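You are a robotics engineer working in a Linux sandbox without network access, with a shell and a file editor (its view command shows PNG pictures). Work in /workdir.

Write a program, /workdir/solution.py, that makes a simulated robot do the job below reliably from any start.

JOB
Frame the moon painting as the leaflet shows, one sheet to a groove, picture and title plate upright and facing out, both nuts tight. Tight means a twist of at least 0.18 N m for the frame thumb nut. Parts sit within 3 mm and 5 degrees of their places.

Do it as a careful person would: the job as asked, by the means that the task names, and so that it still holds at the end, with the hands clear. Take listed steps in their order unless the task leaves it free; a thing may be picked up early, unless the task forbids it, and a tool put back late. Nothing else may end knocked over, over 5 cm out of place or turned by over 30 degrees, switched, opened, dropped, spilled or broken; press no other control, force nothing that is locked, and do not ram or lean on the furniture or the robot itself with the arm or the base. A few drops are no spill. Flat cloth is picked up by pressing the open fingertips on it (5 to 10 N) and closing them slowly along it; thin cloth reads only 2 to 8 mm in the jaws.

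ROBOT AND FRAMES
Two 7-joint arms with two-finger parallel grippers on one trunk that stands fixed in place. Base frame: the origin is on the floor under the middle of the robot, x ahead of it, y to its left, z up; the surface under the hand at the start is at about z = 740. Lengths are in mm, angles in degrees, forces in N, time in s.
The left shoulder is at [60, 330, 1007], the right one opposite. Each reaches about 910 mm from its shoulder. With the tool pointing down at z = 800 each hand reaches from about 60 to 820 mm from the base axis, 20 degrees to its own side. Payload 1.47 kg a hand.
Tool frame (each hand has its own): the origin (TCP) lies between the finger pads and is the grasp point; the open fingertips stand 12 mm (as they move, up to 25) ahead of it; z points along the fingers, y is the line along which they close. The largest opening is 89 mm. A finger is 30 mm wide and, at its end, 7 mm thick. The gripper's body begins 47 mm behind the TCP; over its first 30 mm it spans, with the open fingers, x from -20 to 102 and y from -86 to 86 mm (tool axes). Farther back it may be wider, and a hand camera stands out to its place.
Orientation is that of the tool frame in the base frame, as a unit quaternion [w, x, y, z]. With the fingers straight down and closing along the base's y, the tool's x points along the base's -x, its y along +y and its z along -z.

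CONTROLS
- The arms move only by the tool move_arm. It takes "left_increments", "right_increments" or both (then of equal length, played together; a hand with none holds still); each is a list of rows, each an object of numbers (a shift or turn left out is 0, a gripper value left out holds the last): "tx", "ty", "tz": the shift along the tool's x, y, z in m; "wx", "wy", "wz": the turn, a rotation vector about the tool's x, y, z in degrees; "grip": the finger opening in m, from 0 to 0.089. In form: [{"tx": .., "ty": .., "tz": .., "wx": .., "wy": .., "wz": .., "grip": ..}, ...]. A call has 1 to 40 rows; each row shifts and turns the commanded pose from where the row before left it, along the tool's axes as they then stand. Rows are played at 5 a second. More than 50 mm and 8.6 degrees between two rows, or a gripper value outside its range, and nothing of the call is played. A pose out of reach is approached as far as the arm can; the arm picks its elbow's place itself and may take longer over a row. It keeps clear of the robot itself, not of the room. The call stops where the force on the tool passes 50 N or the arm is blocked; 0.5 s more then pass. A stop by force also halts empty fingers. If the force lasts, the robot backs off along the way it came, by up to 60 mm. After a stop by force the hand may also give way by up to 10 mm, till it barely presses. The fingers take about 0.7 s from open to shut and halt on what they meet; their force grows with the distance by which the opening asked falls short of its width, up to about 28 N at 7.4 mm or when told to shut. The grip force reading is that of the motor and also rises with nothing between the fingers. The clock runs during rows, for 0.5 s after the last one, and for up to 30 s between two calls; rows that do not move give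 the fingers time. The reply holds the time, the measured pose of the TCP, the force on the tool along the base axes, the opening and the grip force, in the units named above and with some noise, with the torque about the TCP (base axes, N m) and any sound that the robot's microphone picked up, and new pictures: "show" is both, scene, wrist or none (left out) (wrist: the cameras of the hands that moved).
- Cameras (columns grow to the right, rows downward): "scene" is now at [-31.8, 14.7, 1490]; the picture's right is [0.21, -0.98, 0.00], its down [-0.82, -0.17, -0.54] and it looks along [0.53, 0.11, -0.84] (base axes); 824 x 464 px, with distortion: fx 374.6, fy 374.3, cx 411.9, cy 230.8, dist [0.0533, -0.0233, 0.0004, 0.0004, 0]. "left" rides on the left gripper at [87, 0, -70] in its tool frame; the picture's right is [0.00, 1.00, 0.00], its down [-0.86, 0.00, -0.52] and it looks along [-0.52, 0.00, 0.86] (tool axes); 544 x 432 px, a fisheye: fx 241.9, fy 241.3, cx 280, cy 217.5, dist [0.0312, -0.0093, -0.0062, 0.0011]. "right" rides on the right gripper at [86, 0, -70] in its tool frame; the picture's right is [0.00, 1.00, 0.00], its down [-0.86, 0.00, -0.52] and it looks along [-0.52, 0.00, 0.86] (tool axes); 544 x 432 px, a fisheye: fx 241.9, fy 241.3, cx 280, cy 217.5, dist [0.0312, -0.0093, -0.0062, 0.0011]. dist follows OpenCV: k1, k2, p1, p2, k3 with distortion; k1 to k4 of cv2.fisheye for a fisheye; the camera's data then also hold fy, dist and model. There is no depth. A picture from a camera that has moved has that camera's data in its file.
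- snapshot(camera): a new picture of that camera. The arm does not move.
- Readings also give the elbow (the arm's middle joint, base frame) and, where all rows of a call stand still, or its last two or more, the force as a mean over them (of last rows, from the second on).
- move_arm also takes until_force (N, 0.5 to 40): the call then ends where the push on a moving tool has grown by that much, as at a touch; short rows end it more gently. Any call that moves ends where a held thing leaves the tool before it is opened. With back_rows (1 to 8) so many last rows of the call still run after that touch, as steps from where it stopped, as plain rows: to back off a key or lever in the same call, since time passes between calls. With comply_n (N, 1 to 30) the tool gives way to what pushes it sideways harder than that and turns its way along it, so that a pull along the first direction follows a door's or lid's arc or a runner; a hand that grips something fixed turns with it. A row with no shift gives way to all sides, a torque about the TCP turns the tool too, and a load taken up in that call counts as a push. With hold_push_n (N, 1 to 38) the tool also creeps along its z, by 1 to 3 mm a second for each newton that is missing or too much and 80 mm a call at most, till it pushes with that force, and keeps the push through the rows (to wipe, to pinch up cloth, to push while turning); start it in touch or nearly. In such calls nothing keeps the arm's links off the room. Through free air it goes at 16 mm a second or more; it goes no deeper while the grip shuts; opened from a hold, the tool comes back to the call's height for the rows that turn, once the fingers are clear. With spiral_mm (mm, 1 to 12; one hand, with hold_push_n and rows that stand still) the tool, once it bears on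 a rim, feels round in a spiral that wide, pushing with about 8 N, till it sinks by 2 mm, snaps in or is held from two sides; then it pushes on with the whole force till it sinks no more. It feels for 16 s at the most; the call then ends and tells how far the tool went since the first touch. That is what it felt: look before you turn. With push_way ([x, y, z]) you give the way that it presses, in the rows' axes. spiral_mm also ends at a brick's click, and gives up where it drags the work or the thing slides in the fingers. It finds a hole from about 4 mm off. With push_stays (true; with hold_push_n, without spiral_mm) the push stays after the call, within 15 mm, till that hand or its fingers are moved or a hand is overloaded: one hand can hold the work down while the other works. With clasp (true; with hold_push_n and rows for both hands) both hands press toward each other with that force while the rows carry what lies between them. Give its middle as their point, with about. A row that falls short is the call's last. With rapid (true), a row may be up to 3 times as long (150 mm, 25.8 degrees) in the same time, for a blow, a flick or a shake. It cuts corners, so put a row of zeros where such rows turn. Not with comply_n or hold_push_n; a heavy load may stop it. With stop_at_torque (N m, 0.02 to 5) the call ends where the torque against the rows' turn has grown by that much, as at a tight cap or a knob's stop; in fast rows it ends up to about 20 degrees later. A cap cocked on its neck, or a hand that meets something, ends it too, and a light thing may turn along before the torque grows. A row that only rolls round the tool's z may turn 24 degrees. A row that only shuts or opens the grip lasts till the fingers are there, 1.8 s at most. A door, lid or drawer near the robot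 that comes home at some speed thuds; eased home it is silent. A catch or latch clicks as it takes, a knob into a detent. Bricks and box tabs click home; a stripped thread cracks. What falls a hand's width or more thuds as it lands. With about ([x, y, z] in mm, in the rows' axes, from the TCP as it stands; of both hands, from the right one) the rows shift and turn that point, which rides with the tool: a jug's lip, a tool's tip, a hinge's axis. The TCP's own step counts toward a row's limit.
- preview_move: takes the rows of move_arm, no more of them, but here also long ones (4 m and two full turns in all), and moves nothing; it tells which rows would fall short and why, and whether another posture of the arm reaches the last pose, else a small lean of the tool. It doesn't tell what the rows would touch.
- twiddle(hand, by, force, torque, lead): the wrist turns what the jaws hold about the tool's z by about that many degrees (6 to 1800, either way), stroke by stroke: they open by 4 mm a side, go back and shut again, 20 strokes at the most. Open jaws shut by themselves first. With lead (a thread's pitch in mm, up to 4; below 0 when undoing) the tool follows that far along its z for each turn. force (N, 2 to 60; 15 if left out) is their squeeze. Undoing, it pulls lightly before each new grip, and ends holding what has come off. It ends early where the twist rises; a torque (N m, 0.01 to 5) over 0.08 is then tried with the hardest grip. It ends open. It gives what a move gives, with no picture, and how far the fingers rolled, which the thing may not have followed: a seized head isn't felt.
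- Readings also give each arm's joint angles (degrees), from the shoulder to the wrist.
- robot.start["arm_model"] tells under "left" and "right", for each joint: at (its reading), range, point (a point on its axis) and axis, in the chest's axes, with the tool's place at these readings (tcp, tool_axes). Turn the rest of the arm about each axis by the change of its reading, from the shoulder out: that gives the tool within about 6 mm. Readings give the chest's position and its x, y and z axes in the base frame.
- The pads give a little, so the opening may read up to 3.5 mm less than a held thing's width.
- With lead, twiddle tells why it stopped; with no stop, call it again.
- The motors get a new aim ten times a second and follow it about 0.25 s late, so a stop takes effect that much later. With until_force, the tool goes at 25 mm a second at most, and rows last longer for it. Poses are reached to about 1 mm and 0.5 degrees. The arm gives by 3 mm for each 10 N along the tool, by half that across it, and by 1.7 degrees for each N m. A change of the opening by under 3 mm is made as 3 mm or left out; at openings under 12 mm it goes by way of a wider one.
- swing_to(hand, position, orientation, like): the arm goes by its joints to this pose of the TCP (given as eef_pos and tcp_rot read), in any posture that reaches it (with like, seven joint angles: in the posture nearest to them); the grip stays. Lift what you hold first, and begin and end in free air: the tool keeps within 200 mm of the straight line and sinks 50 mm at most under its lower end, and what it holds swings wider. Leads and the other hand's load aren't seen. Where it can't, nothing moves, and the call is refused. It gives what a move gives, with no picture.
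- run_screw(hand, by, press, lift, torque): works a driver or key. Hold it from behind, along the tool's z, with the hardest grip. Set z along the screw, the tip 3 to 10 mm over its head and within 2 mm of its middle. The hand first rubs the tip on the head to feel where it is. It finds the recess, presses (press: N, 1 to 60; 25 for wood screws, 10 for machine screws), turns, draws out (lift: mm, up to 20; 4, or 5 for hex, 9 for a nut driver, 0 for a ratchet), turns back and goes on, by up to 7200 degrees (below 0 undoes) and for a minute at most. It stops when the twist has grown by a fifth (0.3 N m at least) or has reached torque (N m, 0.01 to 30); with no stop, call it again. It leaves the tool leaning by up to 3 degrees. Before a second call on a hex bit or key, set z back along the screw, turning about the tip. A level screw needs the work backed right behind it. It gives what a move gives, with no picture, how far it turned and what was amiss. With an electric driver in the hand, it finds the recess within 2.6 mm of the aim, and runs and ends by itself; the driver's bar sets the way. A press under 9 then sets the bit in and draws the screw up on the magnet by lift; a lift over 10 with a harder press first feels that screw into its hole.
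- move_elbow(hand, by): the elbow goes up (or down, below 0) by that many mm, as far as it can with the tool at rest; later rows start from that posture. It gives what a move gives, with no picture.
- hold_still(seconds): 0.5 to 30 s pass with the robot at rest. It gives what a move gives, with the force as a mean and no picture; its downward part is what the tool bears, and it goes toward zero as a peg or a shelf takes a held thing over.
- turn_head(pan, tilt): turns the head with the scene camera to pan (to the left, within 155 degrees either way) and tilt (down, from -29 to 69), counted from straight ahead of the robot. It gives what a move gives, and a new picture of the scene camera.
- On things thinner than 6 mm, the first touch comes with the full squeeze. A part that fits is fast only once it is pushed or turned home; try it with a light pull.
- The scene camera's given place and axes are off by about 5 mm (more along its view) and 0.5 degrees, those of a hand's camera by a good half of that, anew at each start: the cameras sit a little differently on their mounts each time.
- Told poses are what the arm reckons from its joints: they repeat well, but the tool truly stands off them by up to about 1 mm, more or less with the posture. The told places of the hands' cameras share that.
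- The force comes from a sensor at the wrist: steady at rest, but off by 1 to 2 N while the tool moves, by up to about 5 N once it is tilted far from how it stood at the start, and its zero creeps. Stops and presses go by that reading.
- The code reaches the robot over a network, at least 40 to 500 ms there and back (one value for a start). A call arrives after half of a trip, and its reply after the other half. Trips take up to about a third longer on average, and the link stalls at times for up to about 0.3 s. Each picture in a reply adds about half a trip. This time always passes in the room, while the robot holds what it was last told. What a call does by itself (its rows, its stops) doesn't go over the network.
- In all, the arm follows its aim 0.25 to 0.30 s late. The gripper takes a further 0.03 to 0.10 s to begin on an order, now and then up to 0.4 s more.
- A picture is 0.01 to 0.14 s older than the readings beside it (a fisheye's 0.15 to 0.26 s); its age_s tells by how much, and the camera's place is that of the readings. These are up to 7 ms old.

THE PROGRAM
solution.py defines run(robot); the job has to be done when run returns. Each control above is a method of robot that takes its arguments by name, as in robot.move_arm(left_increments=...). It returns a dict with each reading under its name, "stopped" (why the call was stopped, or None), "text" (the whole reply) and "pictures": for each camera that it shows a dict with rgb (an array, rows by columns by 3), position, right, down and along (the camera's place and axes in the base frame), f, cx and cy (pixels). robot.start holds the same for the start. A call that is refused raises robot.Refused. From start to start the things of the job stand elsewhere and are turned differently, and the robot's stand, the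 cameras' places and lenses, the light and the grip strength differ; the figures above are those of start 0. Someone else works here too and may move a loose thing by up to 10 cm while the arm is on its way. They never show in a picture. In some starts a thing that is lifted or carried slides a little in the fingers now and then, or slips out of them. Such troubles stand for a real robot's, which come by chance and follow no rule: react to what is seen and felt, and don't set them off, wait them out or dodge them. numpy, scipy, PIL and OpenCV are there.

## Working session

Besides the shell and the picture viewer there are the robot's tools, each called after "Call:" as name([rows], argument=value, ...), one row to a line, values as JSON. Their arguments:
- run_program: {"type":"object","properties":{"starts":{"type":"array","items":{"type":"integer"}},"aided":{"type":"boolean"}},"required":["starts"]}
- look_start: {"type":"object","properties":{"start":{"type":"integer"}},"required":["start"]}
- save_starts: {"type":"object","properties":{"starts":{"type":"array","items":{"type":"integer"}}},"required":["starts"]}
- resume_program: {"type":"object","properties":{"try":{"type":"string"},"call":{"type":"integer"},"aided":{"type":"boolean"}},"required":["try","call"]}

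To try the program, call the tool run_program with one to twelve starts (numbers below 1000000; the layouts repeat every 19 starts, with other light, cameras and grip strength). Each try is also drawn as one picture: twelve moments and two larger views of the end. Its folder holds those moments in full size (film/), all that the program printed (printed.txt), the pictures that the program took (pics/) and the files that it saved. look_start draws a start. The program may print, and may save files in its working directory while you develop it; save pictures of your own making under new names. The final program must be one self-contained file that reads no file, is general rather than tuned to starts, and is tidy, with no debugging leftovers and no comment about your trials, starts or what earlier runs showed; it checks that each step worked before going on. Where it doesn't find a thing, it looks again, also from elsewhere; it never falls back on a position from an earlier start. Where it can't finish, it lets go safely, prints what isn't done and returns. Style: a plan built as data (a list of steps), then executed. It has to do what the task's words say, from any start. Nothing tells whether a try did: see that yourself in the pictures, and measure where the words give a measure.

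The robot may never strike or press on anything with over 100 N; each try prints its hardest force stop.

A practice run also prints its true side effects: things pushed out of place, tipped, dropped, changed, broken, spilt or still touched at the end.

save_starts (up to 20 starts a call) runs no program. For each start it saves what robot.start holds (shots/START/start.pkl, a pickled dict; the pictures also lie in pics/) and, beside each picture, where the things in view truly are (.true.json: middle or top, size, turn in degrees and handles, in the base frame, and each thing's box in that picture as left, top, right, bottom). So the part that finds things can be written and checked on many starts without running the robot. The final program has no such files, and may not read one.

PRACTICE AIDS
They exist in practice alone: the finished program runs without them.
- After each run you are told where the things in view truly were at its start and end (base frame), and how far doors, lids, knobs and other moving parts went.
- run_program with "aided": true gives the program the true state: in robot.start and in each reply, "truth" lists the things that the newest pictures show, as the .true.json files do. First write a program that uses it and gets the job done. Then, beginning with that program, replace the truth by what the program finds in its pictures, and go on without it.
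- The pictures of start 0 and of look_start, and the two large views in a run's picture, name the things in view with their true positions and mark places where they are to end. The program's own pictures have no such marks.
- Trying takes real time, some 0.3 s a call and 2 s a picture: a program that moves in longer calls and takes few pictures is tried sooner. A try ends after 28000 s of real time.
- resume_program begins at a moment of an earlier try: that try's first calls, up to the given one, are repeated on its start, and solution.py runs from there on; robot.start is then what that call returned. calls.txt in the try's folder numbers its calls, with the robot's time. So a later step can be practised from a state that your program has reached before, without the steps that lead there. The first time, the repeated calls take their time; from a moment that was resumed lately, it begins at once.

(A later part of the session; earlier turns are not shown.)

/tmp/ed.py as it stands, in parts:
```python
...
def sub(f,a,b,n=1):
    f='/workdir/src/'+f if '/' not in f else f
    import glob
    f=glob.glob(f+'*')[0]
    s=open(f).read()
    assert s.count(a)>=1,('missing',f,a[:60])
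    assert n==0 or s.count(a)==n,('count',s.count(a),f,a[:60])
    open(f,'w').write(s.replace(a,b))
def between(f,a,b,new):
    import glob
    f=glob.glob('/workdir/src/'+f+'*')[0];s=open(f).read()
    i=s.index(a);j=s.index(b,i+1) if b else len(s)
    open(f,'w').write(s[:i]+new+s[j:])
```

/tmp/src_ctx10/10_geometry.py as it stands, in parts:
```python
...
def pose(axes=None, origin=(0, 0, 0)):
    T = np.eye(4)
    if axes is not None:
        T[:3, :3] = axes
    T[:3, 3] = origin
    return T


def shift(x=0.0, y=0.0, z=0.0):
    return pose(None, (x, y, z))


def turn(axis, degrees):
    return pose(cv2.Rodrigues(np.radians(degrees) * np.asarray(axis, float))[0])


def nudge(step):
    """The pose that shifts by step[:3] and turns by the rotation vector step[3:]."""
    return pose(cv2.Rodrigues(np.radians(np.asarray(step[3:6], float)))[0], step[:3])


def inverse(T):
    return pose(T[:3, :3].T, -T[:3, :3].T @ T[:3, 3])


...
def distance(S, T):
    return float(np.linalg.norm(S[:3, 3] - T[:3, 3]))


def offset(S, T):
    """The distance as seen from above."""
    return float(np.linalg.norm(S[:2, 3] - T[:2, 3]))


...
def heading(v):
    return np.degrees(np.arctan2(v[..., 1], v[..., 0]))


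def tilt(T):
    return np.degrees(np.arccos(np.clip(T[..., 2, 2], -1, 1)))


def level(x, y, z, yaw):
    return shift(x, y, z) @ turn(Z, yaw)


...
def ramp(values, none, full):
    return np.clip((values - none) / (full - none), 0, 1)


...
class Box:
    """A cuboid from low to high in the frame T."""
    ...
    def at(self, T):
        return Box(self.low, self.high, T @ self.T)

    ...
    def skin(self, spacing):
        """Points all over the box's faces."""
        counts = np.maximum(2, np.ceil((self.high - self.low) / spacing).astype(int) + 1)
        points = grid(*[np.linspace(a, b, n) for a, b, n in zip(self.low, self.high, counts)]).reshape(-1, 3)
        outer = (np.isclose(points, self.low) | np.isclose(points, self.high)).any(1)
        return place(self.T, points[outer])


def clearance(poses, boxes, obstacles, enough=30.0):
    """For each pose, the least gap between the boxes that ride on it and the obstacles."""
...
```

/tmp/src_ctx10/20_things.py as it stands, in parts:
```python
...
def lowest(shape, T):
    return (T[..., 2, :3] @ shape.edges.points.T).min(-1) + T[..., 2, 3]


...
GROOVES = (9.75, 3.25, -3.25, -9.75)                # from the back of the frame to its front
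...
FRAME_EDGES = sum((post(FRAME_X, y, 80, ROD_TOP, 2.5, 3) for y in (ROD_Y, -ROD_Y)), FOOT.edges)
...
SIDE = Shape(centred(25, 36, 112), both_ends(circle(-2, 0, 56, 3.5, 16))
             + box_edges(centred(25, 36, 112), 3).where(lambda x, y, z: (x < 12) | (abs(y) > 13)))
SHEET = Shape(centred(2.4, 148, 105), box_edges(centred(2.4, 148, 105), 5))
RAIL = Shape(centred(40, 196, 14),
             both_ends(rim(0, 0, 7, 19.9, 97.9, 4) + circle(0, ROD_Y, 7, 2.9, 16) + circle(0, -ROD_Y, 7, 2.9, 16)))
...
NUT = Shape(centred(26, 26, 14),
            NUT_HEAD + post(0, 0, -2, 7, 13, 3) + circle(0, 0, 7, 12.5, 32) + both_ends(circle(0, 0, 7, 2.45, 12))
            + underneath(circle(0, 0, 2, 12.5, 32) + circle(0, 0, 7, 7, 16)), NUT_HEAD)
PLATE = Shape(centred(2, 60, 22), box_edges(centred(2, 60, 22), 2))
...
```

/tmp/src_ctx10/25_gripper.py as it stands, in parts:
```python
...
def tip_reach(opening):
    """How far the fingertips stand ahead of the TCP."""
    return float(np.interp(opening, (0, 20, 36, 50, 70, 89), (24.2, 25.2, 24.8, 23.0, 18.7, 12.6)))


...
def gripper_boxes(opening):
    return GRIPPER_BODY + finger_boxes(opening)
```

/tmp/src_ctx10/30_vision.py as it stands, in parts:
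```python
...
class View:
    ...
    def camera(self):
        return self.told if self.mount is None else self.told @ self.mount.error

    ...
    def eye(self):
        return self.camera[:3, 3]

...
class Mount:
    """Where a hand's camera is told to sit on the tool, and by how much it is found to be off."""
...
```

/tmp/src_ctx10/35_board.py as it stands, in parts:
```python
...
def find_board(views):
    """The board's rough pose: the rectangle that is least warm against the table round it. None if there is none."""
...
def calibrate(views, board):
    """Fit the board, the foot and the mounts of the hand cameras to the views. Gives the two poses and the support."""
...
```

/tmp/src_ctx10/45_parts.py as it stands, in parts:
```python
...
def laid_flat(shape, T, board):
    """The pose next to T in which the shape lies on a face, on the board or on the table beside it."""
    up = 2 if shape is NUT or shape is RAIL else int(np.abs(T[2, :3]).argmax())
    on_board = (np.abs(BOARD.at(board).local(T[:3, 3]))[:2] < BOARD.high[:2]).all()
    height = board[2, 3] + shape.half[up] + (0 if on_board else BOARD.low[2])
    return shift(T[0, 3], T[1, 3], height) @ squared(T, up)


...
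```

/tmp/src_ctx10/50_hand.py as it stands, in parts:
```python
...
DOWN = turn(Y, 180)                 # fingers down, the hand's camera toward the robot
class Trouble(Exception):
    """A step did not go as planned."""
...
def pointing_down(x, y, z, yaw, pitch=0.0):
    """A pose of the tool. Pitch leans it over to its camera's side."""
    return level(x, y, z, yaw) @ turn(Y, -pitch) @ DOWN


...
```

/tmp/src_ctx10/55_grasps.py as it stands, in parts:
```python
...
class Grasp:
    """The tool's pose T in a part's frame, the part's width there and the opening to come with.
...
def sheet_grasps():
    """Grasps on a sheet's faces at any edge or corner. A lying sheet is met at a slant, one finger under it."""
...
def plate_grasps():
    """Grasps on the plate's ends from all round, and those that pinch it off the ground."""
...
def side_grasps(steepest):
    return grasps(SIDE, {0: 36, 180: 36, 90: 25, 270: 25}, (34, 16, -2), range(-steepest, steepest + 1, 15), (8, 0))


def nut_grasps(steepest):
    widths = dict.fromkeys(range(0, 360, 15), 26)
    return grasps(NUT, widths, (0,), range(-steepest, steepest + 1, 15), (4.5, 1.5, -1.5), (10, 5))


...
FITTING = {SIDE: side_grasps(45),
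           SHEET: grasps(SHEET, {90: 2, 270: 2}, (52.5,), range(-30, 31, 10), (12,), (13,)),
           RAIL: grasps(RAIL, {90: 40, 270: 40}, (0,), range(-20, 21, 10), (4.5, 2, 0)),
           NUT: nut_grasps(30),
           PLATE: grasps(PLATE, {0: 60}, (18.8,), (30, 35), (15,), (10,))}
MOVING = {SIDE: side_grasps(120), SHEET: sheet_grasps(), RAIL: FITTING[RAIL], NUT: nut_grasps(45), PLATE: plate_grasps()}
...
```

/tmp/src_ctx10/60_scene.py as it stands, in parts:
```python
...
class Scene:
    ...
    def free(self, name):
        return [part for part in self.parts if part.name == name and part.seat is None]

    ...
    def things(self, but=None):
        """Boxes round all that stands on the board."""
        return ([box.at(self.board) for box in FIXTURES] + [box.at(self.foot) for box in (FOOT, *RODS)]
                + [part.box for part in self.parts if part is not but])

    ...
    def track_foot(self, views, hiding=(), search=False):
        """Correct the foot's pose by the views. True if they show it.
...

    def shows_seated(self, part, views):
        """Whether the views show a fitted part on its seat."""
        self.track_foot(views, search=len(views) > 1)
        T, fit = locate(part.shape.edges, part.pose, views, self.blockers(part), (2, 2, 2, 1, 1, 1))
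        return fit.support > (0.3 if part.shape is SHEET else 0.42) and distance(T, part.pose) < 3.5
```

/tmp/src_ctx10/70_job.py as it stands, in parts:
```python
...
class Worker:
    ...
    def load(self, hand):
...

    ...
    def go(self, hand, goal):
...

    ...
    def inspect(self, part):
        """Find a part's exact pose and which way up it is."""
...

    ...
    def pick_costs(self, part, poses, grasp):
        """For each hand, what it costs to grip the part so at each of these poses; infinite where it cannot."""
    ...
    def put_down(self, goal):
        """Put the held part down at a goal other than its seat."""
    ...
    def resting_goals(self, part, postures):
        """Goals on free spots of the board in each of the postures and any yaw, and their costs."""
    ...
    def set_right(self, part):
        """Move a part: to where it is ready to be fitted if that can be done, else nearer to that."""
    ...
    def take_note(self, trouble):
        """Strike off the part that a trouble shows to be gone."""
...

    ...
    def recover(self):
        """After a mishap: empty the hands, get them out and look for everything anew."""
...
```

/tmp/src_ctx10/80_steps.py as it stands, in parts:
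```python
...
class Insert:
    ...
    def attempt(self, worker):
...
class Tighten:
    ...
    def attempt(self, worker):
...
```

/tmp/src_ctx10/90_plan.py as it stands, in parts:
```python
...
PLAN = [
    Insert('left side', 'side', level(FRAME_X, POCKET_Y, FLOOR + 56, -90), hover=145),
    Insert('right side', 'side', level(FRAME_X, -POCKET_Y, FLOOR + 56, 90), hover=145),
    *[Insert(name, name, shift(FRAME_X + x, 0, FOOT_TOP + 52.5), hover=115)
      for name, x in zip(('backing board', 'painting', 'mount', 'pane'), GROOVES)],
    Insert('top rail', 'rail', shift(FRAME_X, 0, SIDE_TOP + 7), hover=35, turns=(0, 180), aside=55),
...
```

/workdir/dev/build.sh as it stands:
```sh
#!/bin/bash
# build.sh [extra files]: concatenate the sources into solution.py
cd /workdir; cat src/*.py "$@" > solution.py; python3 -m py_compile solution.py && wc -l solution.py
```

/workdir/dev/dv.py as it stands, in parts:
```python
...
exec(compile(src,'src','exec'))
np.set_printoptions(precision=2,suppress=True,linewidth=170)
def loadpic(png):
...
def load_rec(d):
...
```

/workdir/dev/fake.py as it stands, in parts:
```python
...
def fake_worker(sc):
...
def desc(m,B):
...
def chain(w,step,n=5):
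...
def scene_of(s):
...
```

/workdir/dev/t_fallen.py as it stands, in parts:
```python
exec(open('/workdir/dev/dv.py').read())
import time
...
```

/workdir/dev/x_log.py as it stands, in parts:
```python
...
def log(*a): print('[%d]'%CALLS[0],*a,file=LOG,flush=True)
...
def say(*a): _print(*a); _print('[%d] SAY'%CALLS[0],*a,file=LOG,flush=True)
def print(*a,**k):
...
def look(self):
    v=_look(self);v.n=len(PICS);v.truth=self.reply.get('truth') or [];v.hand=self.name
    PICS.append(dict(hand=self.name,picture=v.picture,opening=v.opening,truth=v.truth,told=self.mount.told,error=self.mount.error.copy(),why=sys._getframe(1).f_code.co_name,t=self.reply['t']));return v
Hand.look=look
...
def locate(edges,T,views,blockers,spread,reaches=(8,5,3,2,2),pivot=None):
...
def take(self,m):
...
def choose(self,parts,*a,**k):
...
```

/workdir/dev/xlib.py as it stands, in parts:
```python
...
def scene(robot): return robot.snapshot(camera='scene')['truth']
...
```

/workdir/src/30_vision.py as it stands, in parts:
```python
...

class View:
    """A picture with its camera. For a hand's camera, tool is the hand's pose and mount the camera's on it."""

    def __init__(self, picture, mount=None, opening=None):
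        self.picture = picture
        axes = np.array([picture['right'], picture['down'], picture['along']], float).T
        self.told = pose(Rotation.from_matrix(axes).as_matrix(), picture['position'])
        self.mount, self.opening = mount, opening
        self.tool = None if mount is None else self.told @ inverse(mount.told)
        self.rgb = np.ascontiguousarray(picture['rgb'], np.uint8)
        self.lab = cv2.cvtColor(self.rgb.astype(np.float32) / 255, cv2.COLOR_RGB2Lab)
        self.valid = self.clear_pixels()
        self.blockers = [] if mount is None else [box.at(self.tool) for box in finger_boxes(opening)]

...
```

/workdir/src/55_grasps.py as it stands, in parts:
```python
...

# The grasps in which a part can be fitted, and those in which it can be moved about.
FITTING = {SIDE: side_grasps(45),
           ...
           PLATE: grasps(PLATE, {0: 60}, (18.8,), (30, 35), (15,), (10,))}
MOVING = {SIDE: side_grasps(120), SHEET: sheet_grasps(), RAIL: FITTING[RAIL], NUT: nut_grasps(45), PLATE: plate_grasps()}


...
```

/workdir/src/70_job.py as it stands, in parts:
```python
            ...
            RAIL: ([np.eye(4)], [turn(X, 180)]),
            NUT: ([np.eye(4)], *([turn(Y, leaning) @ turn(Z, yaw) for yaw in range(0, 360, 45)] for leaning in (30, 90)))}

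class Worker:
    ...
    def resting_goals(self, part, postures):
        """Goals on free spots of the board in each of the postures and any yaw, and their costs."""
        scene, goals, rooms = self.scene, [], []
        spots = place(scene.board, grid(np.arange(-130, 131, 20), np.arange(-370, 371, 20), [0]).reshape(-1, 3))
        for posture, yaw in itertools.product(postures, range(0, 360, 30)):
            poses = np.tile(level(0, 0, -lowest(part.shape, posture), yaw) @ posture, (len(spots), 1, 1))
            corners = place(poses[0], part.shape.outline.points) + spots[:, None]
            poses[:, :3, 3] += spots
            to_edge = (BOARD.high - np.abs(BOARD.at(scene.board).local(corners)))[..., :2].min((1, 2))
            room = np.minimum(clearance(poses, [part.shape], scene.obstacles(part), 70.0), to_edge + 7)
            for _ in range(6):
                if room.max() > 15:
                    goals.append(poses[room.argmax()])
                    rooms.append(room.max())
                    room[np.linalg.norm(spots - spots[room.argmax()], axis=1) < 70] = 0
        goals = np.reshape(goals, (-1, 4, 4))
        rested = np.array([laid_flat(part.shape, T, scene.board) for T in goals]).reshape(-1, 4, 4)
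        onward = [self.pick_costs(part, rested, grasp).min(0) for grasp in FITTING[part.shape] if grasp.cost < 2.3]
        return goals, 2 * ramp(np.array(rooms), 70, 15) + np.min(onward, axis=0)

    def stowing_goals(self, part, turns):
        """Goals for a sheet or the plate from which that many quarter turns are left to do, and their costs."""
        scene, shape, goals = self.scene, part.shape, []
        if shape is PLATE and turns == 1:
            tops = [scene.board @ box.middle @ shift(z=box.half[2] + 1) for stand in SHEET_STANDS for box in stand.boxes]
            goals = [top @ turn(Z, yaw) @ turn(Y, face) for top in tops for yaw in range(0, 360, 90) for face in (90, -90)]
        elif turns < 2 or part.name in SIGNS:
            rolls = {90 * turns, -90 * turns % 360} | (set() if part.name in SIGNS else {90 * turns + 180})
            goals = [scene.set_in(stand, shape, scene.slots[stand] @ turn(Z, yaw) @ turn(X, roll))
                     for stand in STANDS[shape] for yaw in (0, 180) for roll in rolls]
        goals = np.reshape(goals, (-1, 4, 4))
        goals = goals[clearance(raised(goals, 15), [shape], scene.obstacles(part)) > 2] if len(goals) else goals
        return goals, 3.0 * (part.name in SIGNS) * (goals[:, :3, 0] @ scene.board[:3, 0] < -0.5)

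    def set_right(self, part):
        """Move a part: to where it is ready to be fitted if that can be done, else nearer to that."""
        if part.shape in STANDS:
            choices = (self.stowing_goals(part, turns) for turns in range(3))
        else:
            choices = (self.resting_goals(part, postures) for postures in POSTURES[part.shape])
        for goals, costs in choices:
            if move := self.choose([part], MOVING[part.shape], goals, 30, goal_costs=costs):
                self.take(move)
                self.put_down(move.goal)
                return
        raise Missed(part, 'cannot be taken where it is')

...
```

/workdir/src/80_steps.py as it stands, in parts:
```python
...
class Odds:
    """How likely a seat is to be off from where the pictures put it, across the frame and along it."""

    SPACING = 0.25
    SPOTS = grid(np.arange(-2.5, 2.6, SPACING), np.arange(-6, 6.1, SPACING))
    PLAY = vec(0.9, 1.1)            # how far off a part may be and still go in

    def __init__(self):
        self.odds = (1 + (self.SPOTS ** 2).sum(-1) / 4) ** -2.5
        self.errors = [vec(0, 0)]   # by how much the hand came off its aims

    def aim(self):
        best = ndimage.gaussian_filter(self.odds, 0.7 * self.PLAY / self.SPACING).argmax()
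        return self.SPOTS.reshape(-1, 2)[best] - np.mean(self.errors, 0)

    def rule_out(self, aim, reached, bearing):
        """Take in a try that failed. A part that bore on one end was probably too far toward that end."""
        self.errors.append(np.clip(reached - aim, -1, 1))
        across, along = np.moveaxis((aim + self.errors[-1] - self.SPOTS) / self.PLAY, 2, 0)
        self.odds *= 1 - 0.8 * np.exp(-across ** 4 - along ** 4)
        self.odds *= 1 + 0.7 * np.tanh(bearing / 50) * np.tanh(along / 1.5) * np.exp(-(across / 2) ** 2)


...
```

```bash
cd /workdir && cat dev/ed.py && grep -n "View(" src/*.py dev/*.py | cut -c1-170 && cat dev/fake.py | head -60
```

```text
import re
def sub(f,a,b,n=1):
    f='/workdir/src/'+f if '/' not in f else f
    import glob
    f=glob.glob(f+'*')[0]
    s=open(f).read()
    assert s.count(a)>=1,('missing',f,a[:60])
    assert n==0 or s.count(a)==n,('count',s.count(a),f,a[:60])
    open(f,'w').write(s.replace(a,b))
def between(f,a,b,new):
    import glob
    f=glob.glob('/workdir/src/'+f+'*')[0];s=open(f).read()
    i=s.index(a);j=s.index(b,i+1) if b else len(s)
    open(f,'w').write(s[:i]+new+s[j:])
src/30_vision.py:76:        self.told = inverse(tool) @ View(picture).told
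src/50_hand.py:162:        return View(self.reply['pictures'][self.name], self.mount, self.opening)
src/70_job.py:84:            overview = View(self.robot.turn_head(pan=pan, tilt=tilt_down)['pictures']['scene'])
dev/cal1.py:6:V=[View(loadpic('runs/%s_start1/pics/%03d_left.png'%(r,n)),M,o) for r,n,o in fs]
dev/cal1.py:9:V+=[View(loadpic(f),M,36) for f in f5]
dev/dv.py:46:    V=[View(p,Ms.get(h),o) for h,p,o in S['views']]
dev/dv.py:101:            v=View(pic,s.Ms[p['hand']],p['opening']);v.n=n;v.truth=p['truth'];v.why=p['why'];v.t=p['t'];v.hand=p['hand'];s.c[n]=v
dev/fing.py:6:V=[View(loadpic('runs/%s_start1/pics/%03d_left.png'%(r,n)),M,o) for r,n,o in fs]
dev/fing.py:16:ims=[ortho(View(loadpic('runs/004_start1/pics/%03d_right.png'%n),MR,88),pose(np.c_[-X,-Z,-Y],(398,85,1101)),(-120,120),(-125,40),3.8,10) for n in (75,77)]
dev/t_board.py:4:    v=View(loadpic(f'/workdir/shots/{s}/pics/000_scene.png'));t=time.time()
dev/t_names.py:10:    v=View(loadpic(fs[1]));out=[]
dev/x_survey.py:11:    B=find_board([View(r['pictures']['scene'])])
from dv import *
import time
class FakeHand(Hand):
    wound_up=False
    def __init__(s,name):
        s.name=name;s.sign=1 if name=='left' else -1;s.shoulder=vec(60,330*s.sign,1007)
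        s.rest=shift(*s.shoulder)@pointing_down(220,240*s.sign,90,130*s.sign)
    def can_visit(s,stops): return True
class Stop(Exception): pass
def fake_worker(sc):
    w=Worker.__new__(Worker);w.hands=[FakeHand('left'),FakeHand('right')];w.held=None;w.failures=[];w.scene=sc
    def take(m): raise Stop(m)
    w.park=lambda h:None;w.take=take;w.inspect=lambda p:None
    return w
def desc(m,B):
    st=np.array(m.stops)
    return '%s w%d op%.0f c%.1f lean %.0f>%.0f sp%.0f roll %.0f>%.0f to %s t%.0f'%(m.hand.name[0],m.grasp.width,m.grasp.opening,m.grasp.cost,tilt(st[1]@DOWN),tilt(st[-1]@DOWN),m.hand.spare_reach(st).min(),m.hand.roll(st[1]),m.hand.roll(st[-1]),(inverse(B)@m.goal)[:3,3].round().astype(int).tolist(),tilt(m.goal))
def chain(w,step,n=5):
    "moves until the step's part is fitted"
    sc=w.scene;out=[]
    for k in range(n):
        try: step.attempt(w)
        except Stop as e: m=e.args[0]
        except Trouble as e: out.append(str(e));return out,False
        out.append(desc(m,sc.board));m.part.pose=m.goal;m.part.stand=sc.stand_of(m.part.shape,m.goal)
        if m.hover==step.hover: m.part.seat=inverse(sc.foot)@m.goal;return out,True
        if m.part.shape is NUT: m.part.pose=laid_flat(NUT,m.goal,sc.board)
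        if m.part.shape is SHEET and m.part.name!='painting': sc.orient_flat(m.part,[])
    return out,False
def scene_of(s):
    f='/workdir/dev/scene_%d.pkl'%s;c=calibrated(s);sc=Scene(c['B']);sc.move_foot(c['F']);sc.find_standing(c['V'],c['scene'])
    if not os.path.exists(f):
        sc.leaflet=find_leaflet(c['V']+[c['scene']],c['B']);sc.find_loose(c['V'])
        pickle.dump((sc.leaflet,[(p.name,p.pose) for p in sc.parts if p.shape not in STANDS]),open(f,'wb'))
    else:
        sc.leaflet,ps=pickle.load(open(f,'rb'));sc.parts+=[Part(n,dict(side=SIDE,rail=RAIL,nut=NUT)[n],T) for n,T in ps]
    return sc
```

```bash
cd /workdir && sed -n 40,110p dev/dv.py
```

```text
    return im
def load_survey(d):
    S=pickle.load(open(d+'/survey.pkl','rb'))
    Ms={}
    for h,T in S['mounts'].items():
        m=Mount.__new__(Mount);m.told=T;m.error=np.eye(4);Ms[h]=m
    V=[View(p,Ms.get(h),o) for h,p,o in S['views']]
    return V,Ms,S['truth']
def tpose(t,dy=90): return level(*t['centre'],t['yaw']+dy)
def named(tr,n): return [t for t in tr if t['name']==n]
def P4(a): return level(a[0],a[1],a[2],a[3])
def edge_offsets(terms,x,minn=20,tol=1.8):
    import collections
    acc=collections.defaultdict(list)
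    for t in terms:
        m=t.misses(x);T=t.where(x);base=t.view.pixels(place(T,t.points))
        D=np.stack([((t.view.pixels(place(T,t.points+0.1*e))-base)*t.normals).sum(1)/0.1 for e in np.eye(3)],1)
        for p,mm,dd,s in zip(t.points,m,D,t.strength):
            ax=np.abs(dd).argmin() if np.abs(dd).min()<0.02 else None
            i=np.abs(t.edges.rows[:,:3]-p).sum(1).argmin(); ax=np.abs(t.edges.rows[i,3:6]).argmax()
            if s>.5 and abs(mm)<tol: acc[(getattr(t,'tag',''),'xyz'[ax],tuple(float(round(v,2)) for v in np.delete(p,ax)))].append(np.r_[np.delete(dd,ax),-mm])
    for k in sorted(acc):
        a=np.array(acc[k])
        if len(a)<minn: continue
        w=np.ones(len(a))
        for it in range(5):
            N=a[:,:2].T@(a[:,:2]*w[:,None])+0.3*np.eye(2);s=np.linalg.solve(N,a[:,:2].T@(w*a[:,2]));r=a[:,:2]@s-a[:,2];w=1/(1+(r/0.5)**2)
        print(k,len(a),'->',np.array(k[2])+s,'+-',0.4*np.sqrt(np.diag(np.linalg.inv(N))),'rms %.2f'%np.median(np.abs(r)))
def layout(s):
    th={}
    for c in ['scene','left','right']:
        for t in json.load(open(f'/workdir/shots/{s%19}/pics/000_{c}.true.json'))['things']: th[(t['name'],tuple(t['centre']))]=t
    return list(th.values())
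_ls=load_survey
def load_survey(d):
    V,Ms,_=_ls(d);return V,Ms,layout(int(d.split('start')[1]))
SURVEYS={int(d.split('start')[1]):d for d in sorted(glob.glob('/workdir/runs/02[12]_start*'))}
def calibrated(s,redo=False):
    d=SURVEYS[s];V,Ms,tr=load_survey(d);W=[v for v in V if v.mount]
    if redo or not os.path.exists(d+'/cal.pkl'):
        B0=find_board(W);B,F,sup=calibrate(W,B0)
        pickle.dump((B,F,sup,{k:m.error for k,m in Ms.items()},B0),open(d+'/cal.pkl','wb'))
    B,F,sup,E,B0=pickle.load(open(d+'/cal.pkl','rb'))
    for k in E: Ms[k].error=E[k]
    return dict(V=W,Ms=Ms,tr=tr,B=B,F=F,sup=sup,B0=B0,scene=V[0])
def xyz(T): return np.r_[T[:3,3],heading(T[:3,0])]
def why(w,part,T,opening,heights):
    poses=[backed_off(T,h) for h in heights];boxes=gripper_boxes(opening);obs=w.scene.obstacles(part)+w.scene.grounds()
    g=np.array([[clearance(poses,[b],[o]).min() for o in obs] for b in boxes]);i,j=np.unravel_index(g.argmin(),g.shape)
    return 'gap %.1f box %d vs %s at %s'%(g.min(),i,(2*obs[j].half).round(),(inverse(w.scene.board)@obs[j].middle)[:3,3].round())
class LazyViews:
    def __init__(s,R): s.R=R;s.Ms={};s.c={}
    def __len__(s): return len(s.R['pics'])
    def __getitem__(s,n):
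        if isinstance(n,slice): return [s[i] for i in range(*n.indices(len(s)))]
        if n not in s.c:
            if len(s.c)>40: s.c.pop(next(iter(s.c)))
            p=s.R['pics'][n]
            if p['hand'] not in s.Ms:
                m=Mount.__new__(Mount);m.told=p['told'];m.error=s.R['errors'][p['hand']];s.Ms[p['hand']]=m
            pic=dict(p['picture']);pic['rgb']=cv2.imdecode(pic['rgb'],1)
            v=View(pic,s.Ms[p['hand']],p['opening']);v.n=n;v.truth=p['truth'];v.why=p['why'];v.t=p['t'];v.hand=p['hand'];s.c[n]=v
        return s.c[n]
def load_rec(d):
    d=glob.glob('/workdir/runs/'+d+'*')[0] if not os.path.isdir(d) else d
    R=pickle.load(open(d+'/rec.pkl','rb'));R['V']=LazyViews(R);return R
```

```bash
cd /workdir && cat > /tmp/e.py <<'EOF'
exec(open('/workdir/dev/ed.py').read())
between('30','class View:','        self.rgb = np.asc','''def camera_pose(picture):
    axes = np.array([picture['right'], picture['down'], picture['along']], float).T
    return pose(Rotation.from_matrix(axes).as_matrix(), picture['position'])


class View:
    """A picture with its camera.

    A hand's camera is placed by the tool's told pose and by its mount, so that it shows where that tool has to go.
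    """

    def __init__(self, picture, mount=None, opening=None, tool=None):
        self.picture, self.mount, self.tool = picture, mount, tool
        self.told = camera_pose(picture) if mount is None else tool @ mount.told
''')
sub('30','inverse(tool) @ View(picture).told','inverse(tool) @ camera_pose(picture)')
sub('50',"self.mount, self.opening)","self.mount, self.opening, self.pose)")
sub('/workdir/dev/x_log.py',"PICS.append(dict(hand=self.name,picture=v.picture,opening=v.opening,","PICS.append(dict(hand=self.name,picture=v.picture,opening=self.opening,tool=v.tool,")
sub('/workdir/dev/dv.py',"np.set_printoptions(precision=2","""_View=View
class View(_View):
    def __init__(s,picture,mount=None,opening=None,tool=None):
        if mount is not None and tool is None: tool=camera_pose(picture)@inverse(mount.told)
        _View.__init__(s,picture,mount,opening,tool);s.opening=opening
np.set_printoptions(precision=2""")
sub('/workdir/dev/dv.py',"v=View(pic,s.Ms[p['hand']],p['opening']);","v=View(pic,s.Ms[p['hand']],p['opening'],p.get('tool'));")
EOF
python3 /tmp/e.py; grep -n "\.opening" src/*.py | grep -v "hand\.\|self\.\|grasp\." ; grep -n "view.opening" src/*.py
cat > dev/t_cal3.py <<'EOF'
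import sys,re; sys.path.insert(0,'/workdir/dev')
from dv import *
for run in sorted(glob.glob('/workdir/runs/038_start*'))[:int(sys.argv[1])]:
    D=pickle.load(open(run+'/rec.pkl','rb'))
    L=[l for l in open(run+'/all.txt') if l.split()[3]=='look' or l.split()[2]=='look']
    res=[]
    for new in (0,1):
        Ms={};V=[]
        for p,l in zip(D['pics'],L):
            if p['why']!='look_round': break
            a,b,_=[eval(s) for s in re.findall(r'\[[^\]]*\]',l)];T=nudge(np.r_[a,b])@inverse(DOWN)
            if p['hand'] not in Ms: m=Mount.__new__(Mount);m.told=p['told'];m.error=np.eye(4);Ms[p['hand']]=m
            pic=dict(p['picture']);pic['rgb']=cv2.imdecode(pic['rgb'],1)
            V.append(View(pic,Ms[p['hand']],p['opening'],T if new else None));V[-1].truth=p['truth']
        B,F,sup=calibrate(V,find_board(V))
        t=[t for v in V for t in v.truth if t['name']=='frame foot'][0]
        per=[locate(FRAME_EDGES,F,[v],[],(3,3,.5,.1,.1,2),(5,3,2,2)) for v in V]
        dev=np.array([(T-F)[:2,3] for T,f in per if f.count>60 and f.support>.6])
        res.append('sup %.3f foot err %s scatter %s mounts %s'%(sup,((F@shift(z=77))[:3,3]-t['centre']).round(1),dev.std(0).round(2),[(m.told@m.error)[:3,3].round(1).tolist() for m in Ms.values()]))
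    print(run[-2:],*res,sep='\n  ')
EOF
python3 dev/t_cal3.py 12
```

```text
67
  sup 0.971 foot err [ 0.7 -0.2 -0.9] scatter [0.38 0.54] mounts [[90.0, -0.2, -74.0], [87.4, 0.6, -70.5]]
  sup 0.969 foot err [-0.   0.6 -1.1] scatter [0.39 0.6 ] mounts [[90.4, -0.0, -73.4], [88.3, 1.1, -70.1]]
68
  sup 0.978 foot err [-1.1  0.2 -0.7] scatter [0.4  0.71] mounts [[85.4, -0.6, -69.9], [86.2, -3.1, -63.8]]
  sup 0.976 foot err [-0.9  0.3 -1.4] scatter [0.51 0.9 ] mounts [[85.0, -0.5, -69.2], [84.6, -2.5, -63.2]]
69
  sup 0.964 foot err [ 0.7 -0.2 -0.6] scatter [0.36 0.41] mounts [[85.9, 3.6, -69.6], [88.0, 0.7, -74.8]]
  sup 0.964 foot err [-0.1  0.5 -1.5] scatter [0.34 0.55] mounts [[86.1, 4.3, -68.5], [89.2, 1.8, -74.0]]
70
  sup 0.957 foot err [-0.4  1.6 -1.4] scatter [0.32 0.35] mounts [[85.8, 1.8, -70.6], [86.6, 2.0, -71.4]]
  sup 0.958 foot err [-0.3  0.7 -1. ] scatter [0.29 0.39] mounts [[86.0, 0.7, -71.1], [86.6, 0.1, -71.6]]
71
  sup 0.976 foot err [0.6 0.  0.2] scatter [0.21 0.52] mounts [[85.8, 0.5, -68.3], [88.4, 0.6, -72.2]]
  sup 0.976 foot err [-0.1  0.4 -0.3] scatter [0.42 0.45] mounts [[86.0, 1.3, -67.9], [89.3, 1.8, -71.7]]
72
  sup 0.975 foot err [-1.6  0.9 -1.5] scatter [0.86 0.95] mounts [[90.7, 0.9, -71.0], [85.0, 1.1, -65.4]]
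  sup 0.973 foot err [-0.7 -0.2 -1.1] scatter [0.58 0.68] mounts [[90.4, 0.6, -71.6], [84.0, -0.1, -65.9]]
73
  sup 0.979 foot err [ 0.3  1.4 -0.7] scatter [0.33 0.33] mounts [[84.4, 4.1, -67.4], [87.0, 2.5, -73.0]]
  sup 0.976 foot err [-0.3  0.6 -0.6] scatter [0.4  0.34] mounts [[84.8, 3.9, -67.5], [87.5, 0.6, -73.4]]
74
  sup 0.964 foot err [-1.4  0.9  0.3] scatter [0.45 0.58] mounts [[85.7, 0.5, -72.3], [90.9, 4.5, -79.6]]
  sup 0.965 foot err [-1.  -0.3  0.7] scatter [0.36 0.65] mounts [[85.7, -0.3, -72.4], [90.4, 2.5, -79.9]]
75
  sup 0.970 foot err [ 0.2 -0.2 -0.4] scatter [0.4  0.41] mounts [[83.6, 0.3, -65.2], [82.4, -0.5, -65.1]]
  sup 0.971 foot err [-0.1  0.1 -0.7] scatter [0.29 0.57] mounts [[83.6, 0.7, -64.8], [83.2, 0.3, -64.8]]
76
  sup 0.981 foot err [-0.9  0.8 -0.6] scatter [0.35 0.5 ] mounts [[85.1, 1.1, -64.4], [91.9, 0.5, -76.7]]
  sup 0.980 foot err [-0.2 -0.1 -1.7] scatter [0.34 0.45] mounts [[84.9, 0.5, -63.2], [90.5, -0.5, -75.9]]
77
  sup 0.967 foot err [ 1.  -0.6 -1.8] scatter [0.39 0.68] mounts [[85.7, -0.8, -68.9], [87.0, -4.6, -71.5]]
  sup 0.966 foot err [ 0.5 -0.1 -2.2] scatter [0.4  0.76] mounts [[86.0, -0.3, -68.8], [87.3, -3.5, -71.1]]
78
  sup 0.980 foot err [ 0.1  2.2 -1.9] scatter [0.36 1.08] mounts [[87.3, 3.3, -67.7], [82.7, 2.8, -67.7]]
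  sup 0.985 foot err [ 0.   0.7 -2.1] scatter [0.36 0.87] mounts [[87.6, 2.7, -67.4], [83.4, 2.0, -67.4]]
```

```bash
cd /workdir && cat > dev/t_groove.py <<'EOF'
import sys; sys.path.insert(0,'/workdir/dev')
from dv import *
for run in sorted(glob.glob('/workdir/runs/%s_start*'%sys.argv[1])):
    R=load_rec(run);out=[]
    for r in R['rec']:
        if r['who']=='shows_seated' and r['name']=='SHEET':
            V=[R['V'][n] for n in r['views']];bl=[Box(*b) for b in r['blockers']]
            s=[]
            for d in (0,-6.5,-3.25):
                T,f=locate(SHEET.edges,r['T']@shift(d),V,bl,(0.6,1,1,0.3,0.3,0.3),(3,2,2));s.append('%.2f/%d'%(f.support,f.count))
            out.append(' '.join(s))
    print(run[-2:],' | '.join(out))
EOF
python3 dev/t_groove.py 038; python3 dev/t_groove.py 036
```

```text
67 0.98/56 0.26/51 0.69/51 | 1.00/56 0.20/51 0.66/51 | 1.00/52 0.53/51 0.20/51 | 0.93/54 0.28/53 0.09/54
68 0.98/53 0.14/52 0.54/52 | 0.89/56 0.17/52 0.64/52 | 1.00/53 0.16/52 0.69/52 | 0.89/54 0.08/52 0.59/53
69 0.86/51 0.59/51 0.15/51 | 0.83/52 0.21/51 0.54/56 | 0.86/51 0.58/51 0.16/51 | 0.92/51 0.23/54 0.33/54
70 0.50/56 0.16/52 0.69/52 | 0.50/56 0.13/52 0.53/53 | 0.82/56 0.07/51 0.60/52 | 0.88/54 0.12/52 0.47/52
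71 1.00/52 0.23/51 0.17/51 | 1.00/52 0.62/51 0.13/51 | 1.00/52 0.09/51 0.64/51 | 0.96/51 0.08/51 0.59/52
72 0.95/56 0.15/51 0.66/51 | 0.39/53 1.00/52 0.65/56
73 0.96/53 0.12/44 0.62/56 | 0.50/56 0.08/53 0.62/53 | 0.98/52 0.18/52 0.62/54 | 0.98/56 0.05/53 0.40/53
74 1.00/56 0.14/52 0.68/52 | 1.00/52 0.13/52 0.59/53 | 1.00/54 0.06/52 0.66/52 | 0.98/55 0.08/54 0.51/55
75 1.00/52 0.18/52 0.60/52 | 1.00/53 0.18/52 0.65/52 | 1.00/56 0.08/52 0.69/52 | 0.98/56 0.15/54 0.51/54
76 0.98/56 0.18/52 0.65/53 | 1.00/52 0.29/51 0.73/56 | 0.95/56 0.06/52 0.37/53 | 1.00/56 0.17/51 0.50/52
77 0.87/56 0.15/51 0.19/51 | 0.98/56 0.17/54 0.65/54 | 1.00/52 0.56/51 0.13/51 | 0.78/54 0.25/51 0.55/54
78 1.00/51 0.22/42 0.67/51 | 1.00/56 0.17/52 0.70/53 | 1.00/51 0.07/42 0.69/51 | 0.95/56 0.21/52 0.52/52
55 1.00/52 0.18/51 0.73/51 | 1.00/52 0.15/51 0.52/51 | 1.00/52 0.10/51 0.49/51 | 1.00/56 0.13/54 0.51/55
56 0.96/52 0.17/51 0.14/51 | 1.00/52 0.16/51 0.16/52 | 0.91/56 0.06/51 0.59/51 | 0.81/54 0.45/54 0.13/55
57 0.99/52 0.60/51 0.12/51 | 1.00/53 0.08/42 0.73/56 | 0.96/52 0.57/51 0.10/51 | 1.00/54 0.02/42 0.47/52
58 1.00/51 0.14/51 0.61/54 | 0.64/55 0.17/54 0.33/56 | 0.96/52 0.13/51 0.59/54 | 1.00/55 0.33/54 0.03/55
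59 1.00/52 0.20/51 0.66/54 | 1.00/56 0.21/51 0.65/51 | 0.96/52 0.13/51 0.61/56
60 1.00/53 0.11/52 0.65/53 | 1.00/53 0.61/52 0.15/53 | 1.00/53 0.11/52 0.60/52 | 1.00/56 0.14/52 0.11/53
61 1.00/52 0.22/51 0.69/55 | 1.00/54 0.11/55 0.63/55 | 0.94/53 0.24/52 0.66/54 | 1.00/52 0.58/52 0.24/53
62 0.98/56 0.19/52 0.65/52 | 0.77/56 0.19/51 0.67/51 | 1.00/56 0.10/52 0.68/53 | 1.00/51 0.11/51 0.47/51
63 0.89/52 0.23/51 0.13/51 | 0.52/56 0.15/51 0.61/52 | 1.00/52 0.10/51 0.36/51 | 0.99/54 0.09/53 0.54/54
64 0.80/56 0.10/52 0.68/52 | 1.00/53 0.19/52 0.54/52 | 1.00/53 0.57/52 0.10/53 | 1.00/54 0.12/52 0.49/52
65 1.00/56 0.12/52 0.67/53 | 1.00/56 0.23/52 0.63/52 | 0.98/56 0.10/51 0.53/52 | 0.98/56 0.12/52 0.47/53
66 1.00/53 0.09/52 0.66/52 | 0.50/56 0.13/52 0.48/53 | 0.65/55 0.05/51 0.69/51 | 0.81/54 0.16/53 0.43/54
```

```bash
cd /workdir && cat > /tmp/e.py <<'EOF'
exec(open('/workdir/dev/ed.py').read())
between('60','    def shows_seated(',None,'''    def shows_seated(self, part, views):
        """Whether the views show a fitted part on its seat; a sheet, that it is not in the next groove."""
        self.track_foot(views, search=len(views) > 1)
        edges, blockers = part.shape.edges, self.blockers(part)
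        T, fit = locate(edges, part.pose, views, blockers, (2, 2, 2, 1, 1, 1))
        if part.shape is SHEET:
            ahead = self.foot @ shift(GROOVES[1] - GROOVES[0]) @ part.seat
            _, astray = locate(edges, ahead, views, blockers, (0.6, 1, 1, 0.3, 0.3, 0.3), (3, 2, 2))
            if astray.support > max(fit.support, 0.8):
                return False
        return fit.support > (0.3 if part.shape is SHEET else 0.42) and distance(T, part.pose) < 3.5


''')
sub('80',"np.arange(-2.5, 2.6, SPACING)","np.arange(-2, 2.1, SPACING)")
sub('55',"""# The grasps in which a part can be fitted""",'''def overturned_nut_grasps():
    """Steep grasps on a nut that lies on its head, with the lower corner of the fingertips."""
    corners = ((120, 8.5, 3.5), (135, 9.5, 5), (-135, -9.5, 5))     # pitch, shift across the tips, bite
    return [Grasp(pointing_down(0, 0, -2, yaw, pitch) @ shift(x, 0, bite - tip_reach(26)), 26, 40, 2)
            for yaw in range(0, 360, 15) for pitch, x, bite in corners]


# The grasps in which a part can be fitted''')
sub('55',"MOVING = {SIDE: side_grasps(120), SHEET: sheet_grasps(), RAIL: FITTING[RAIL], NUT: nut_grasps(45), PLATE: plate_grasps()}",
"""MOVING = {SIDE: side_grasps(120), SHEET: sheet_grasps(), RAIL: FITTING[RAIL],
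          NUT: nut_grasps(45) + overturned_nut_grasps(), PLATE: plate_grasps()}""")
sub('70',"for leaning in (30, 90)))}","for leaning in (30, 75, 90)))}")
sub('70',"MOVING[part.shape], goals, 30, goal_costs=costs)","MOVING[part.shape], goals, 30, 10 * (part.shape is NUT and tilt(part.pose) > 120), costs)")
EOF
python3 /tmp/e.py; tail -c 300 src/60_scene.py | cat -A | tail -4; cat dev/t_plan.py | head -40
```

```text
                return False$
        return fit.support > (0.3 if part.shape is SHEET else 0.42) and distance(T, part.pose) < 3.5$
$
$
from fake import *
for s in (map(int,sys.argv[1:]) if sys.argv[1:] else SURVEYS):
    sc=scene_of(s);w=fake_worker(sc);print(s,s%19,[p.name[:4]+'?'*(not p.sure) for p in sc.parts[:5]],flush=True)
    for step in PLAN:
        if isinstance(step,Insert):
            t0=time.time();ms,ok=chain(w,step)
            if len(ms)>1 or not ok: print('   ',step.title,ok,' | '.join(m if isinstance(m,str) else desc(m,sc.board) for m in ms[:-1] if ok or 1),'' if ok else ms[-1],'%.0fs'%(time.time()-t0))
```

```bash
cd /workdir && cat > dev/t_flip.py <<'EOF'
from fake import *
rng=np.random.default_rng(1)
for s in map(int,sys.argv[1:]):
    sc=scene_of(s);w=fake_worker(sc)
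    for step in PLAN[:7]: chain(w,step)
    nuts=sc.free('nut');sc.parts.remove(nuts[1]);nut=nuts[0]
    for k in range(5):
        while True:
            xy=rng.uniform((-140,-330),(140,330));T=sc.board@level(*xy,7,rng.uniform(0,360))@turn(Y,180)
            if k==0: T=sc.board@level(38,200,7,20)@turn(Y,180)
            if clearance([T],[NUT],sc.things(nut))[0]>0: break
        nut.pose=T;nut.seat=None;out=[];t0=time.time()
        for n in range(4):
            try: PLAN[7].attempt(w)
            except Stop as e: m=e.args[0]
            except Trouble as e: out.append(str(e));break
            out.append(desc(m,sc.board))
            if m.hover==16: break
            if tilt(m.goal)>70:
                nut.pose=shift(*m.goal[:2,3],sc.board[2,3]+13)@level(0,0,0,heading(m.goal[:3,2]))@turn(Y,90)@turn(Z,rng.uniform(0,360))
            else: nut.pose=laid_flat(NUT,m.goal,sc.board)
        print(s,(inverse(sc.board)@T)[:2,3].round(),' | '.join(out),'%.0fs'%(time.time()-t0),flush=True)
EOF
cd dev && python3 t_flip.py 19 24
```

```text
19 [ 38. 200.] l w26 op40 c2.0 lean 60>45 sp212 roll -110>-110 to [-90, 70, 13] t75 | the nut cannot be taken where it is 158s
19 [-53. -51.] l w26 op40 c2.0 lean 60>45 sp438 roll 31>-110 to [-90, 70, 13] t75 | the nut cannot be taken where it is 139s
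19 [  14. -312.] r w26 op40 c2.0 lean 60>45 sp172 roll -31>-112 to [-90, 130, 13] t75 | the nut cannot be taken where it is 143s
Still running in the background as job /tmp/bash_jobs.1000/0311d6e8a2d8 (pid 13043).
```

```bash
cd /workdir/dev && kill -- -$(cat /tmp/bash_jobs.1000/0311d6e8a2d8/pid); cat > t_flip2.py <<'EOF'
from fake import *
import cProfile,pstats
sc=scene_of(19);w=fake_worker(sc)
for step in PLAN[:7]: chain(w,step)
nuts=sc.free('nut');sc.parts.remove(nuts[1]);nut=nuts[0]
nut.pose=sc.board@level(-90,70,13,20)@turn(Y,90)@turn(Z,5)
ok=[(g,w.pick_costs(nut,nut.pose[None],g).min()) for g in MOVING[NUT]]
for g,c in ok:
    if c<np.inf:
        P=nut.pose@g.T
        low=lambda P:min(b.at(P).skin(300)[:,2].min() for b in gripper_boxes(40))-sc.board[2,3]
        lows=[max(low(sc.board@shift(z=-lowest(NUT,turn(Y,le)@turn(Z,y)))@turn(Y,le)@turn(Z,y)@g.T) for y in range(0,360,45)) for le in (0,30,45)]
        if abs(P[2,1])<0.2: print('lean %.0f cost %.1f'%(tilt(P@DOWN),c),'rel %.0f'%tilt(g.T@DOWN),np.round(lows,1))
pr=cProfile.Profile();pr.enable()
try: w.set_right(nut)
except Exception as e: print(repr(e))
pr.disable();pstats.Stats(pr).sort_stats('cumtime').print_stats(12)
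EOF
timeout 500 python3 t_flip2.py | cut -c1-150
```

```text
Missed('the nut cannot be taken where it is')
         5876374 function calls in 90.734 seconds

   Ordered by: cumulative time
   List reduced from 147 to 12 due to restriction <12>

   ncalls  tottime  percall  cumtime  percall filename:lineno(function)
        1    0.000    0.000   90.734   90.734 src:1928(set_right)
        5    0.001    0.000   90.125   18.025 src:1933(<genexpr>)
        4    0.197    0.049   90.125   22.531 src:1894(resting_goals)
     6720    0.442    0.000   88.905    0.013 src:1754(pick_costs)
     2912    0.438    0.000   85.780    0.029 src:1744(room)
    10708   29.740    0.003   84.948    0.008 src:159(clearance)
   159212   46.256    0.000   46.256    0.000 {method 'reduce' of 'numpy.ufunc' objects}
    28032    0.080    0.000   41.383    0.001 {method 'max' of 'numpy.ndarray' objects}
    33480    0.035    0.000    2.837    0.000 {method 'sum' of 'numpy.ndarray' objects}
   328532    1.668    0.000    2.836    0.000 src:119(middle)
```

```bash
cd /workdir && cat > /tmp/e.py <<'EOF'
exec(open('/workdir/dev/ed.py').read())
sub('55',"NUT: nut_grasps(45) + overturned","NUT: nut_grasps(90) + overturned")
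sub('70',"""            NUT: ([np.eye(4)], *([turn(Y, leaning) @ turn(Z, yaw) for yaw in range(0, 360, 45)] for leaning in (30, 75, 90)))}""",
"""            NUT: [[turn(Y, leaning)] for leaning in (0, 30, 75, 90)]}""")
between('70',"        goals = np.reshape(goals, (-1, 4, 4))\n        rested","    def stowing_goals",'''        rested = np.reshape([T if tilt(T) > 45 else laid_flat(part.shape, T, scene.board) for T in goals], (-1, 4, 4))
        onward = [self.pick_costs(part, rested, grasp).min(0) for grasp in MOVING[part.shape]
                  if grasp.cost < 2.3 and tilt(grasp.T @ DOWN) < 46]
        costs = 2 * ramp(np.array(rooms), 70, 15) + np.min(onward, axis=0)
        spins = [turn(Z, yaw) for yaw in range(0, 360, 30 if part.shape is NUT else 360)]
        return np.reshape([T @ spin for T in goals for spin in spins], (-1, 4, 4)), np.repeat(costs, len(spins))

''')
EOF
python3 /tmp/e.py; cd dev; timeout 500 python3 t_flip2.py | cut -c1-150;  timeout 400 python3 t_flip.py 19
```

```text
lean 16 cost 3.7 rel 75 [-78.9 -10.6  -0.2]
lean 16 cost 4.7 rel 75 [-78.9 -10.6  -0.2]
lean 16 cost 4.5 rel 75 [-78.1  -8.4   2.4]
lean 16 cost 5.5 rel 75 [-78.1  -8.4   2.4]
lean 16 cost 5.2 rel 75 [-77.3  -6.3   5. ]
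lean 16 cost 6.2 rel 75 [-77.3  -6.3   5. ]
lean 5 cost -0.1 rel 90 [-104.   -45.3   -9.6]
lean 5 cost 0.9 rel 90 [-104.   -45.3   -9.6]
lean 5 cost 0.6 rel 90 [-104.   -43.8   -7.5]
lean 5 cost 1.6 rel 90 [-104.   -43.8   -7.5]
lean 5 cost 1.3 rel 90 [-104.   -42.3   -5.3]
lean 5 cost 2.3 rel 90 [-104.   -42.3   -5.3]
lean 10 cost 2.5 rel 90 [-98.   -8.8  -7.7]
lean 10 cost 3.5 rel 90 [-98.   -8.8  -7.7]
lean 10 cost 3.0 rel 90 [-98.   -7.3  -5.6]
lean 10 cost 4.0 rel 90 [-98.   -7.3  -5.6]
lean 10 cost 3.5 rel 90 [-98.   -5.9  -3.6]
lean 10 cost 4.5 rel 90 [-98.   -5.9  -3.6]
lean 18 cost 1.5 rel 75 [-78.1 -13.4  -2.7]
lean 18 cost 2.5 rel 75 [-78.1 -13.4  -2.7]
lean 18 cost 2.2 rel 75 [-77.3 -11.4  -0.2]
lean 18 cost 3.2 rel 75 [-77.3 -11.4  -0.2]
lean 10 cost 0.2 rel 90 [-104.   -49.8  -16. ]
lean 10 cost 1.2 rel 90 [-104.   -49.8  -16. ]
lean 10 cost 0.9 rel 90 [-104.   -48.4  -13.9]
lean 10 cost 1.9 rel 90 [-104.   -48.4  -13.9]
lean 10 cost 1.6 rel 90 [-104.   -46.9  -11.9]
lean 10 cost 2.6 rel 90 [-104.   -46.9  -11.9]
Stop(<dv.Move object at 0x7f26fbb48d00>)
         4960491 function calls in 13.857 seconds

   Ordered by: cumulative time
   List reduced from 167 to 12 due to restriction <12>

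   ncalls  tottime  percall  cumtime  percall filename:lineno(function)
        1    0.001    0.001   13.857   13.857 src:1930(set_right)
     8352    0.220    0.000   12.905    0.002 src:1754(pick_costs)
     3984    0.162    0.000   11.672    0.003 src:1744(room)
        4    0.001    0.000   11.487    2.872 src:1935(<genexpr>)
        3    0.047    0.016   11.486    3.829 src:1894(resting_goals)
     8700    3.050    0.000   10.456    0.001 src:159(clearance)
   150709    4.157    0.000    4.157    0.000 {method 'reduce' of 'numpy.ufunc' objects}
    21069    0.016    0.000    3.484    0.000 {method 'max' of 'numpy.ndarray' objects}
        3    0.028    0.009    2.369    0.790 src:1772(choose)
   233820    0.962    0.000    1.718    0.000 src:119(middle)
    13376    0.263    0.000    1.281    0.000 src:1024(effort)


19 [ 38. 200.] r w26 op40 c2.0 lean 60>45 sp138 roll 39>-120 to [-110, -310, 13] t75 | r w26 op46 c1.4 lean 32>30 sp393 roll 49>-1 to [-110, -290, 10] t30 | r w26 op46 c0.0 lean 0>0 sp71 roll -1>83 to [38, 84, 155] t0 24s
19 [-53. -51.] r w26 op40 c2.0 lean 60>45 sp402 roll 24>-120 to [-110, -310, 13] t75 | r w26 op46 c0.7 lean 30>30 sp352 roll 54>-1 to [-110, -290, 10] t30 | r w26 op46 c0.0 lean 0>0 sp71 roll -1>83 to [38, 84, 155] t0 24s
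19 [  14. -312.] r w26 op40 c2.0 lean 60>45 sp485 roll -16>-120 to [-110, -310, 13] t75 | r w26 op46 c0.7 lean 45>17 sp309 roll -127>-102 to [-110, -290, 10] t30 | r w26 op46 c0.0 lean 0>0 sp71 roll -91>83 to [38, 84, 155] t0 23s
19 [-48. 190.] r w26 op40 c2.0 lean 60>45 sp212 roll 15>-120 to [-110, -310, 13] t75 | r w26 op46 c1.4 lean 33>30 sp398 roll 48>-1 to [-110, -290, 10] t30 | r w26 op46 c0.0 lean 0>0 sp71 roll -1>83 to [38, 84, 155] t0 23s
19 [-102.  -64.] r w26 op40 c2.0 lean 60>45 sp402 roll 44>-120 to [-110, -310, 13] t75 | r w26 op46 c0.7 lean 30>30 sp375 roll 52>-1 to [-110, -290, 10] t30 | r w26 op46 c0.0 lean 0>0 sp71 roll -1>98 to [38, 84, 155] t0 22s
```

```bash
cd /workdir && cat > dev/x_flip.py <<'EOF'


ALLROUND=nut_grasps(150)[::2]+[Grasp(pointing_down(0,0,7,yaw,pitch)@shift(x,0,bite-tip_reach(26)),26,40,2) for yaw in range(0,360,15) for pitch,x,bite in ((-60,5,6),)]
def scramble(w,nut):
    for lean in (150,105):
        goals,costs=w.resting_goals(nut,[turn(Y,lean)])
        rooms=np.array([np.abs((inverse(w.scene.board)@g)[0,3])/50 for g in goals])
        if m:=w.choose([nut],ALLROUND,goals,30,10*(lean==105),rooms):
            w.take(m);w.put_down(m.goal);return
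    raise Trouble('no scramble')
def execute(plan,w):
    mode='down';n=0;last=None
    for k in range(26):
        try:
            nuts=w.scene.free('nut')
            nut=min(nuts,key=lambda p:distance(p.pose,last)) if last is not None else nuts[0]
            w.inspect(nut);t=tilt(nut.pose)
            log('STATE',mode,'%.0f'%t,'moved',last is not None and '%.0f'%offset(last,nut.pose))
            if t>170: mode='up'
            if t<3 and mode=='up': mode='down';n+=1
            if n>=4: break
            if mode=='up': w.set_right(nut)
            else: scramble(w,nut)
            last=nut.pose
        except Trouble as e:
            say(e);w.take_note(e)
            try: w.recover()
            except Trouble as e: say(e);w.take_note(e)
EOF
dev/build.sh dev/x_log.py dev/x_flip.py
```

```text
2372 solution.py
```

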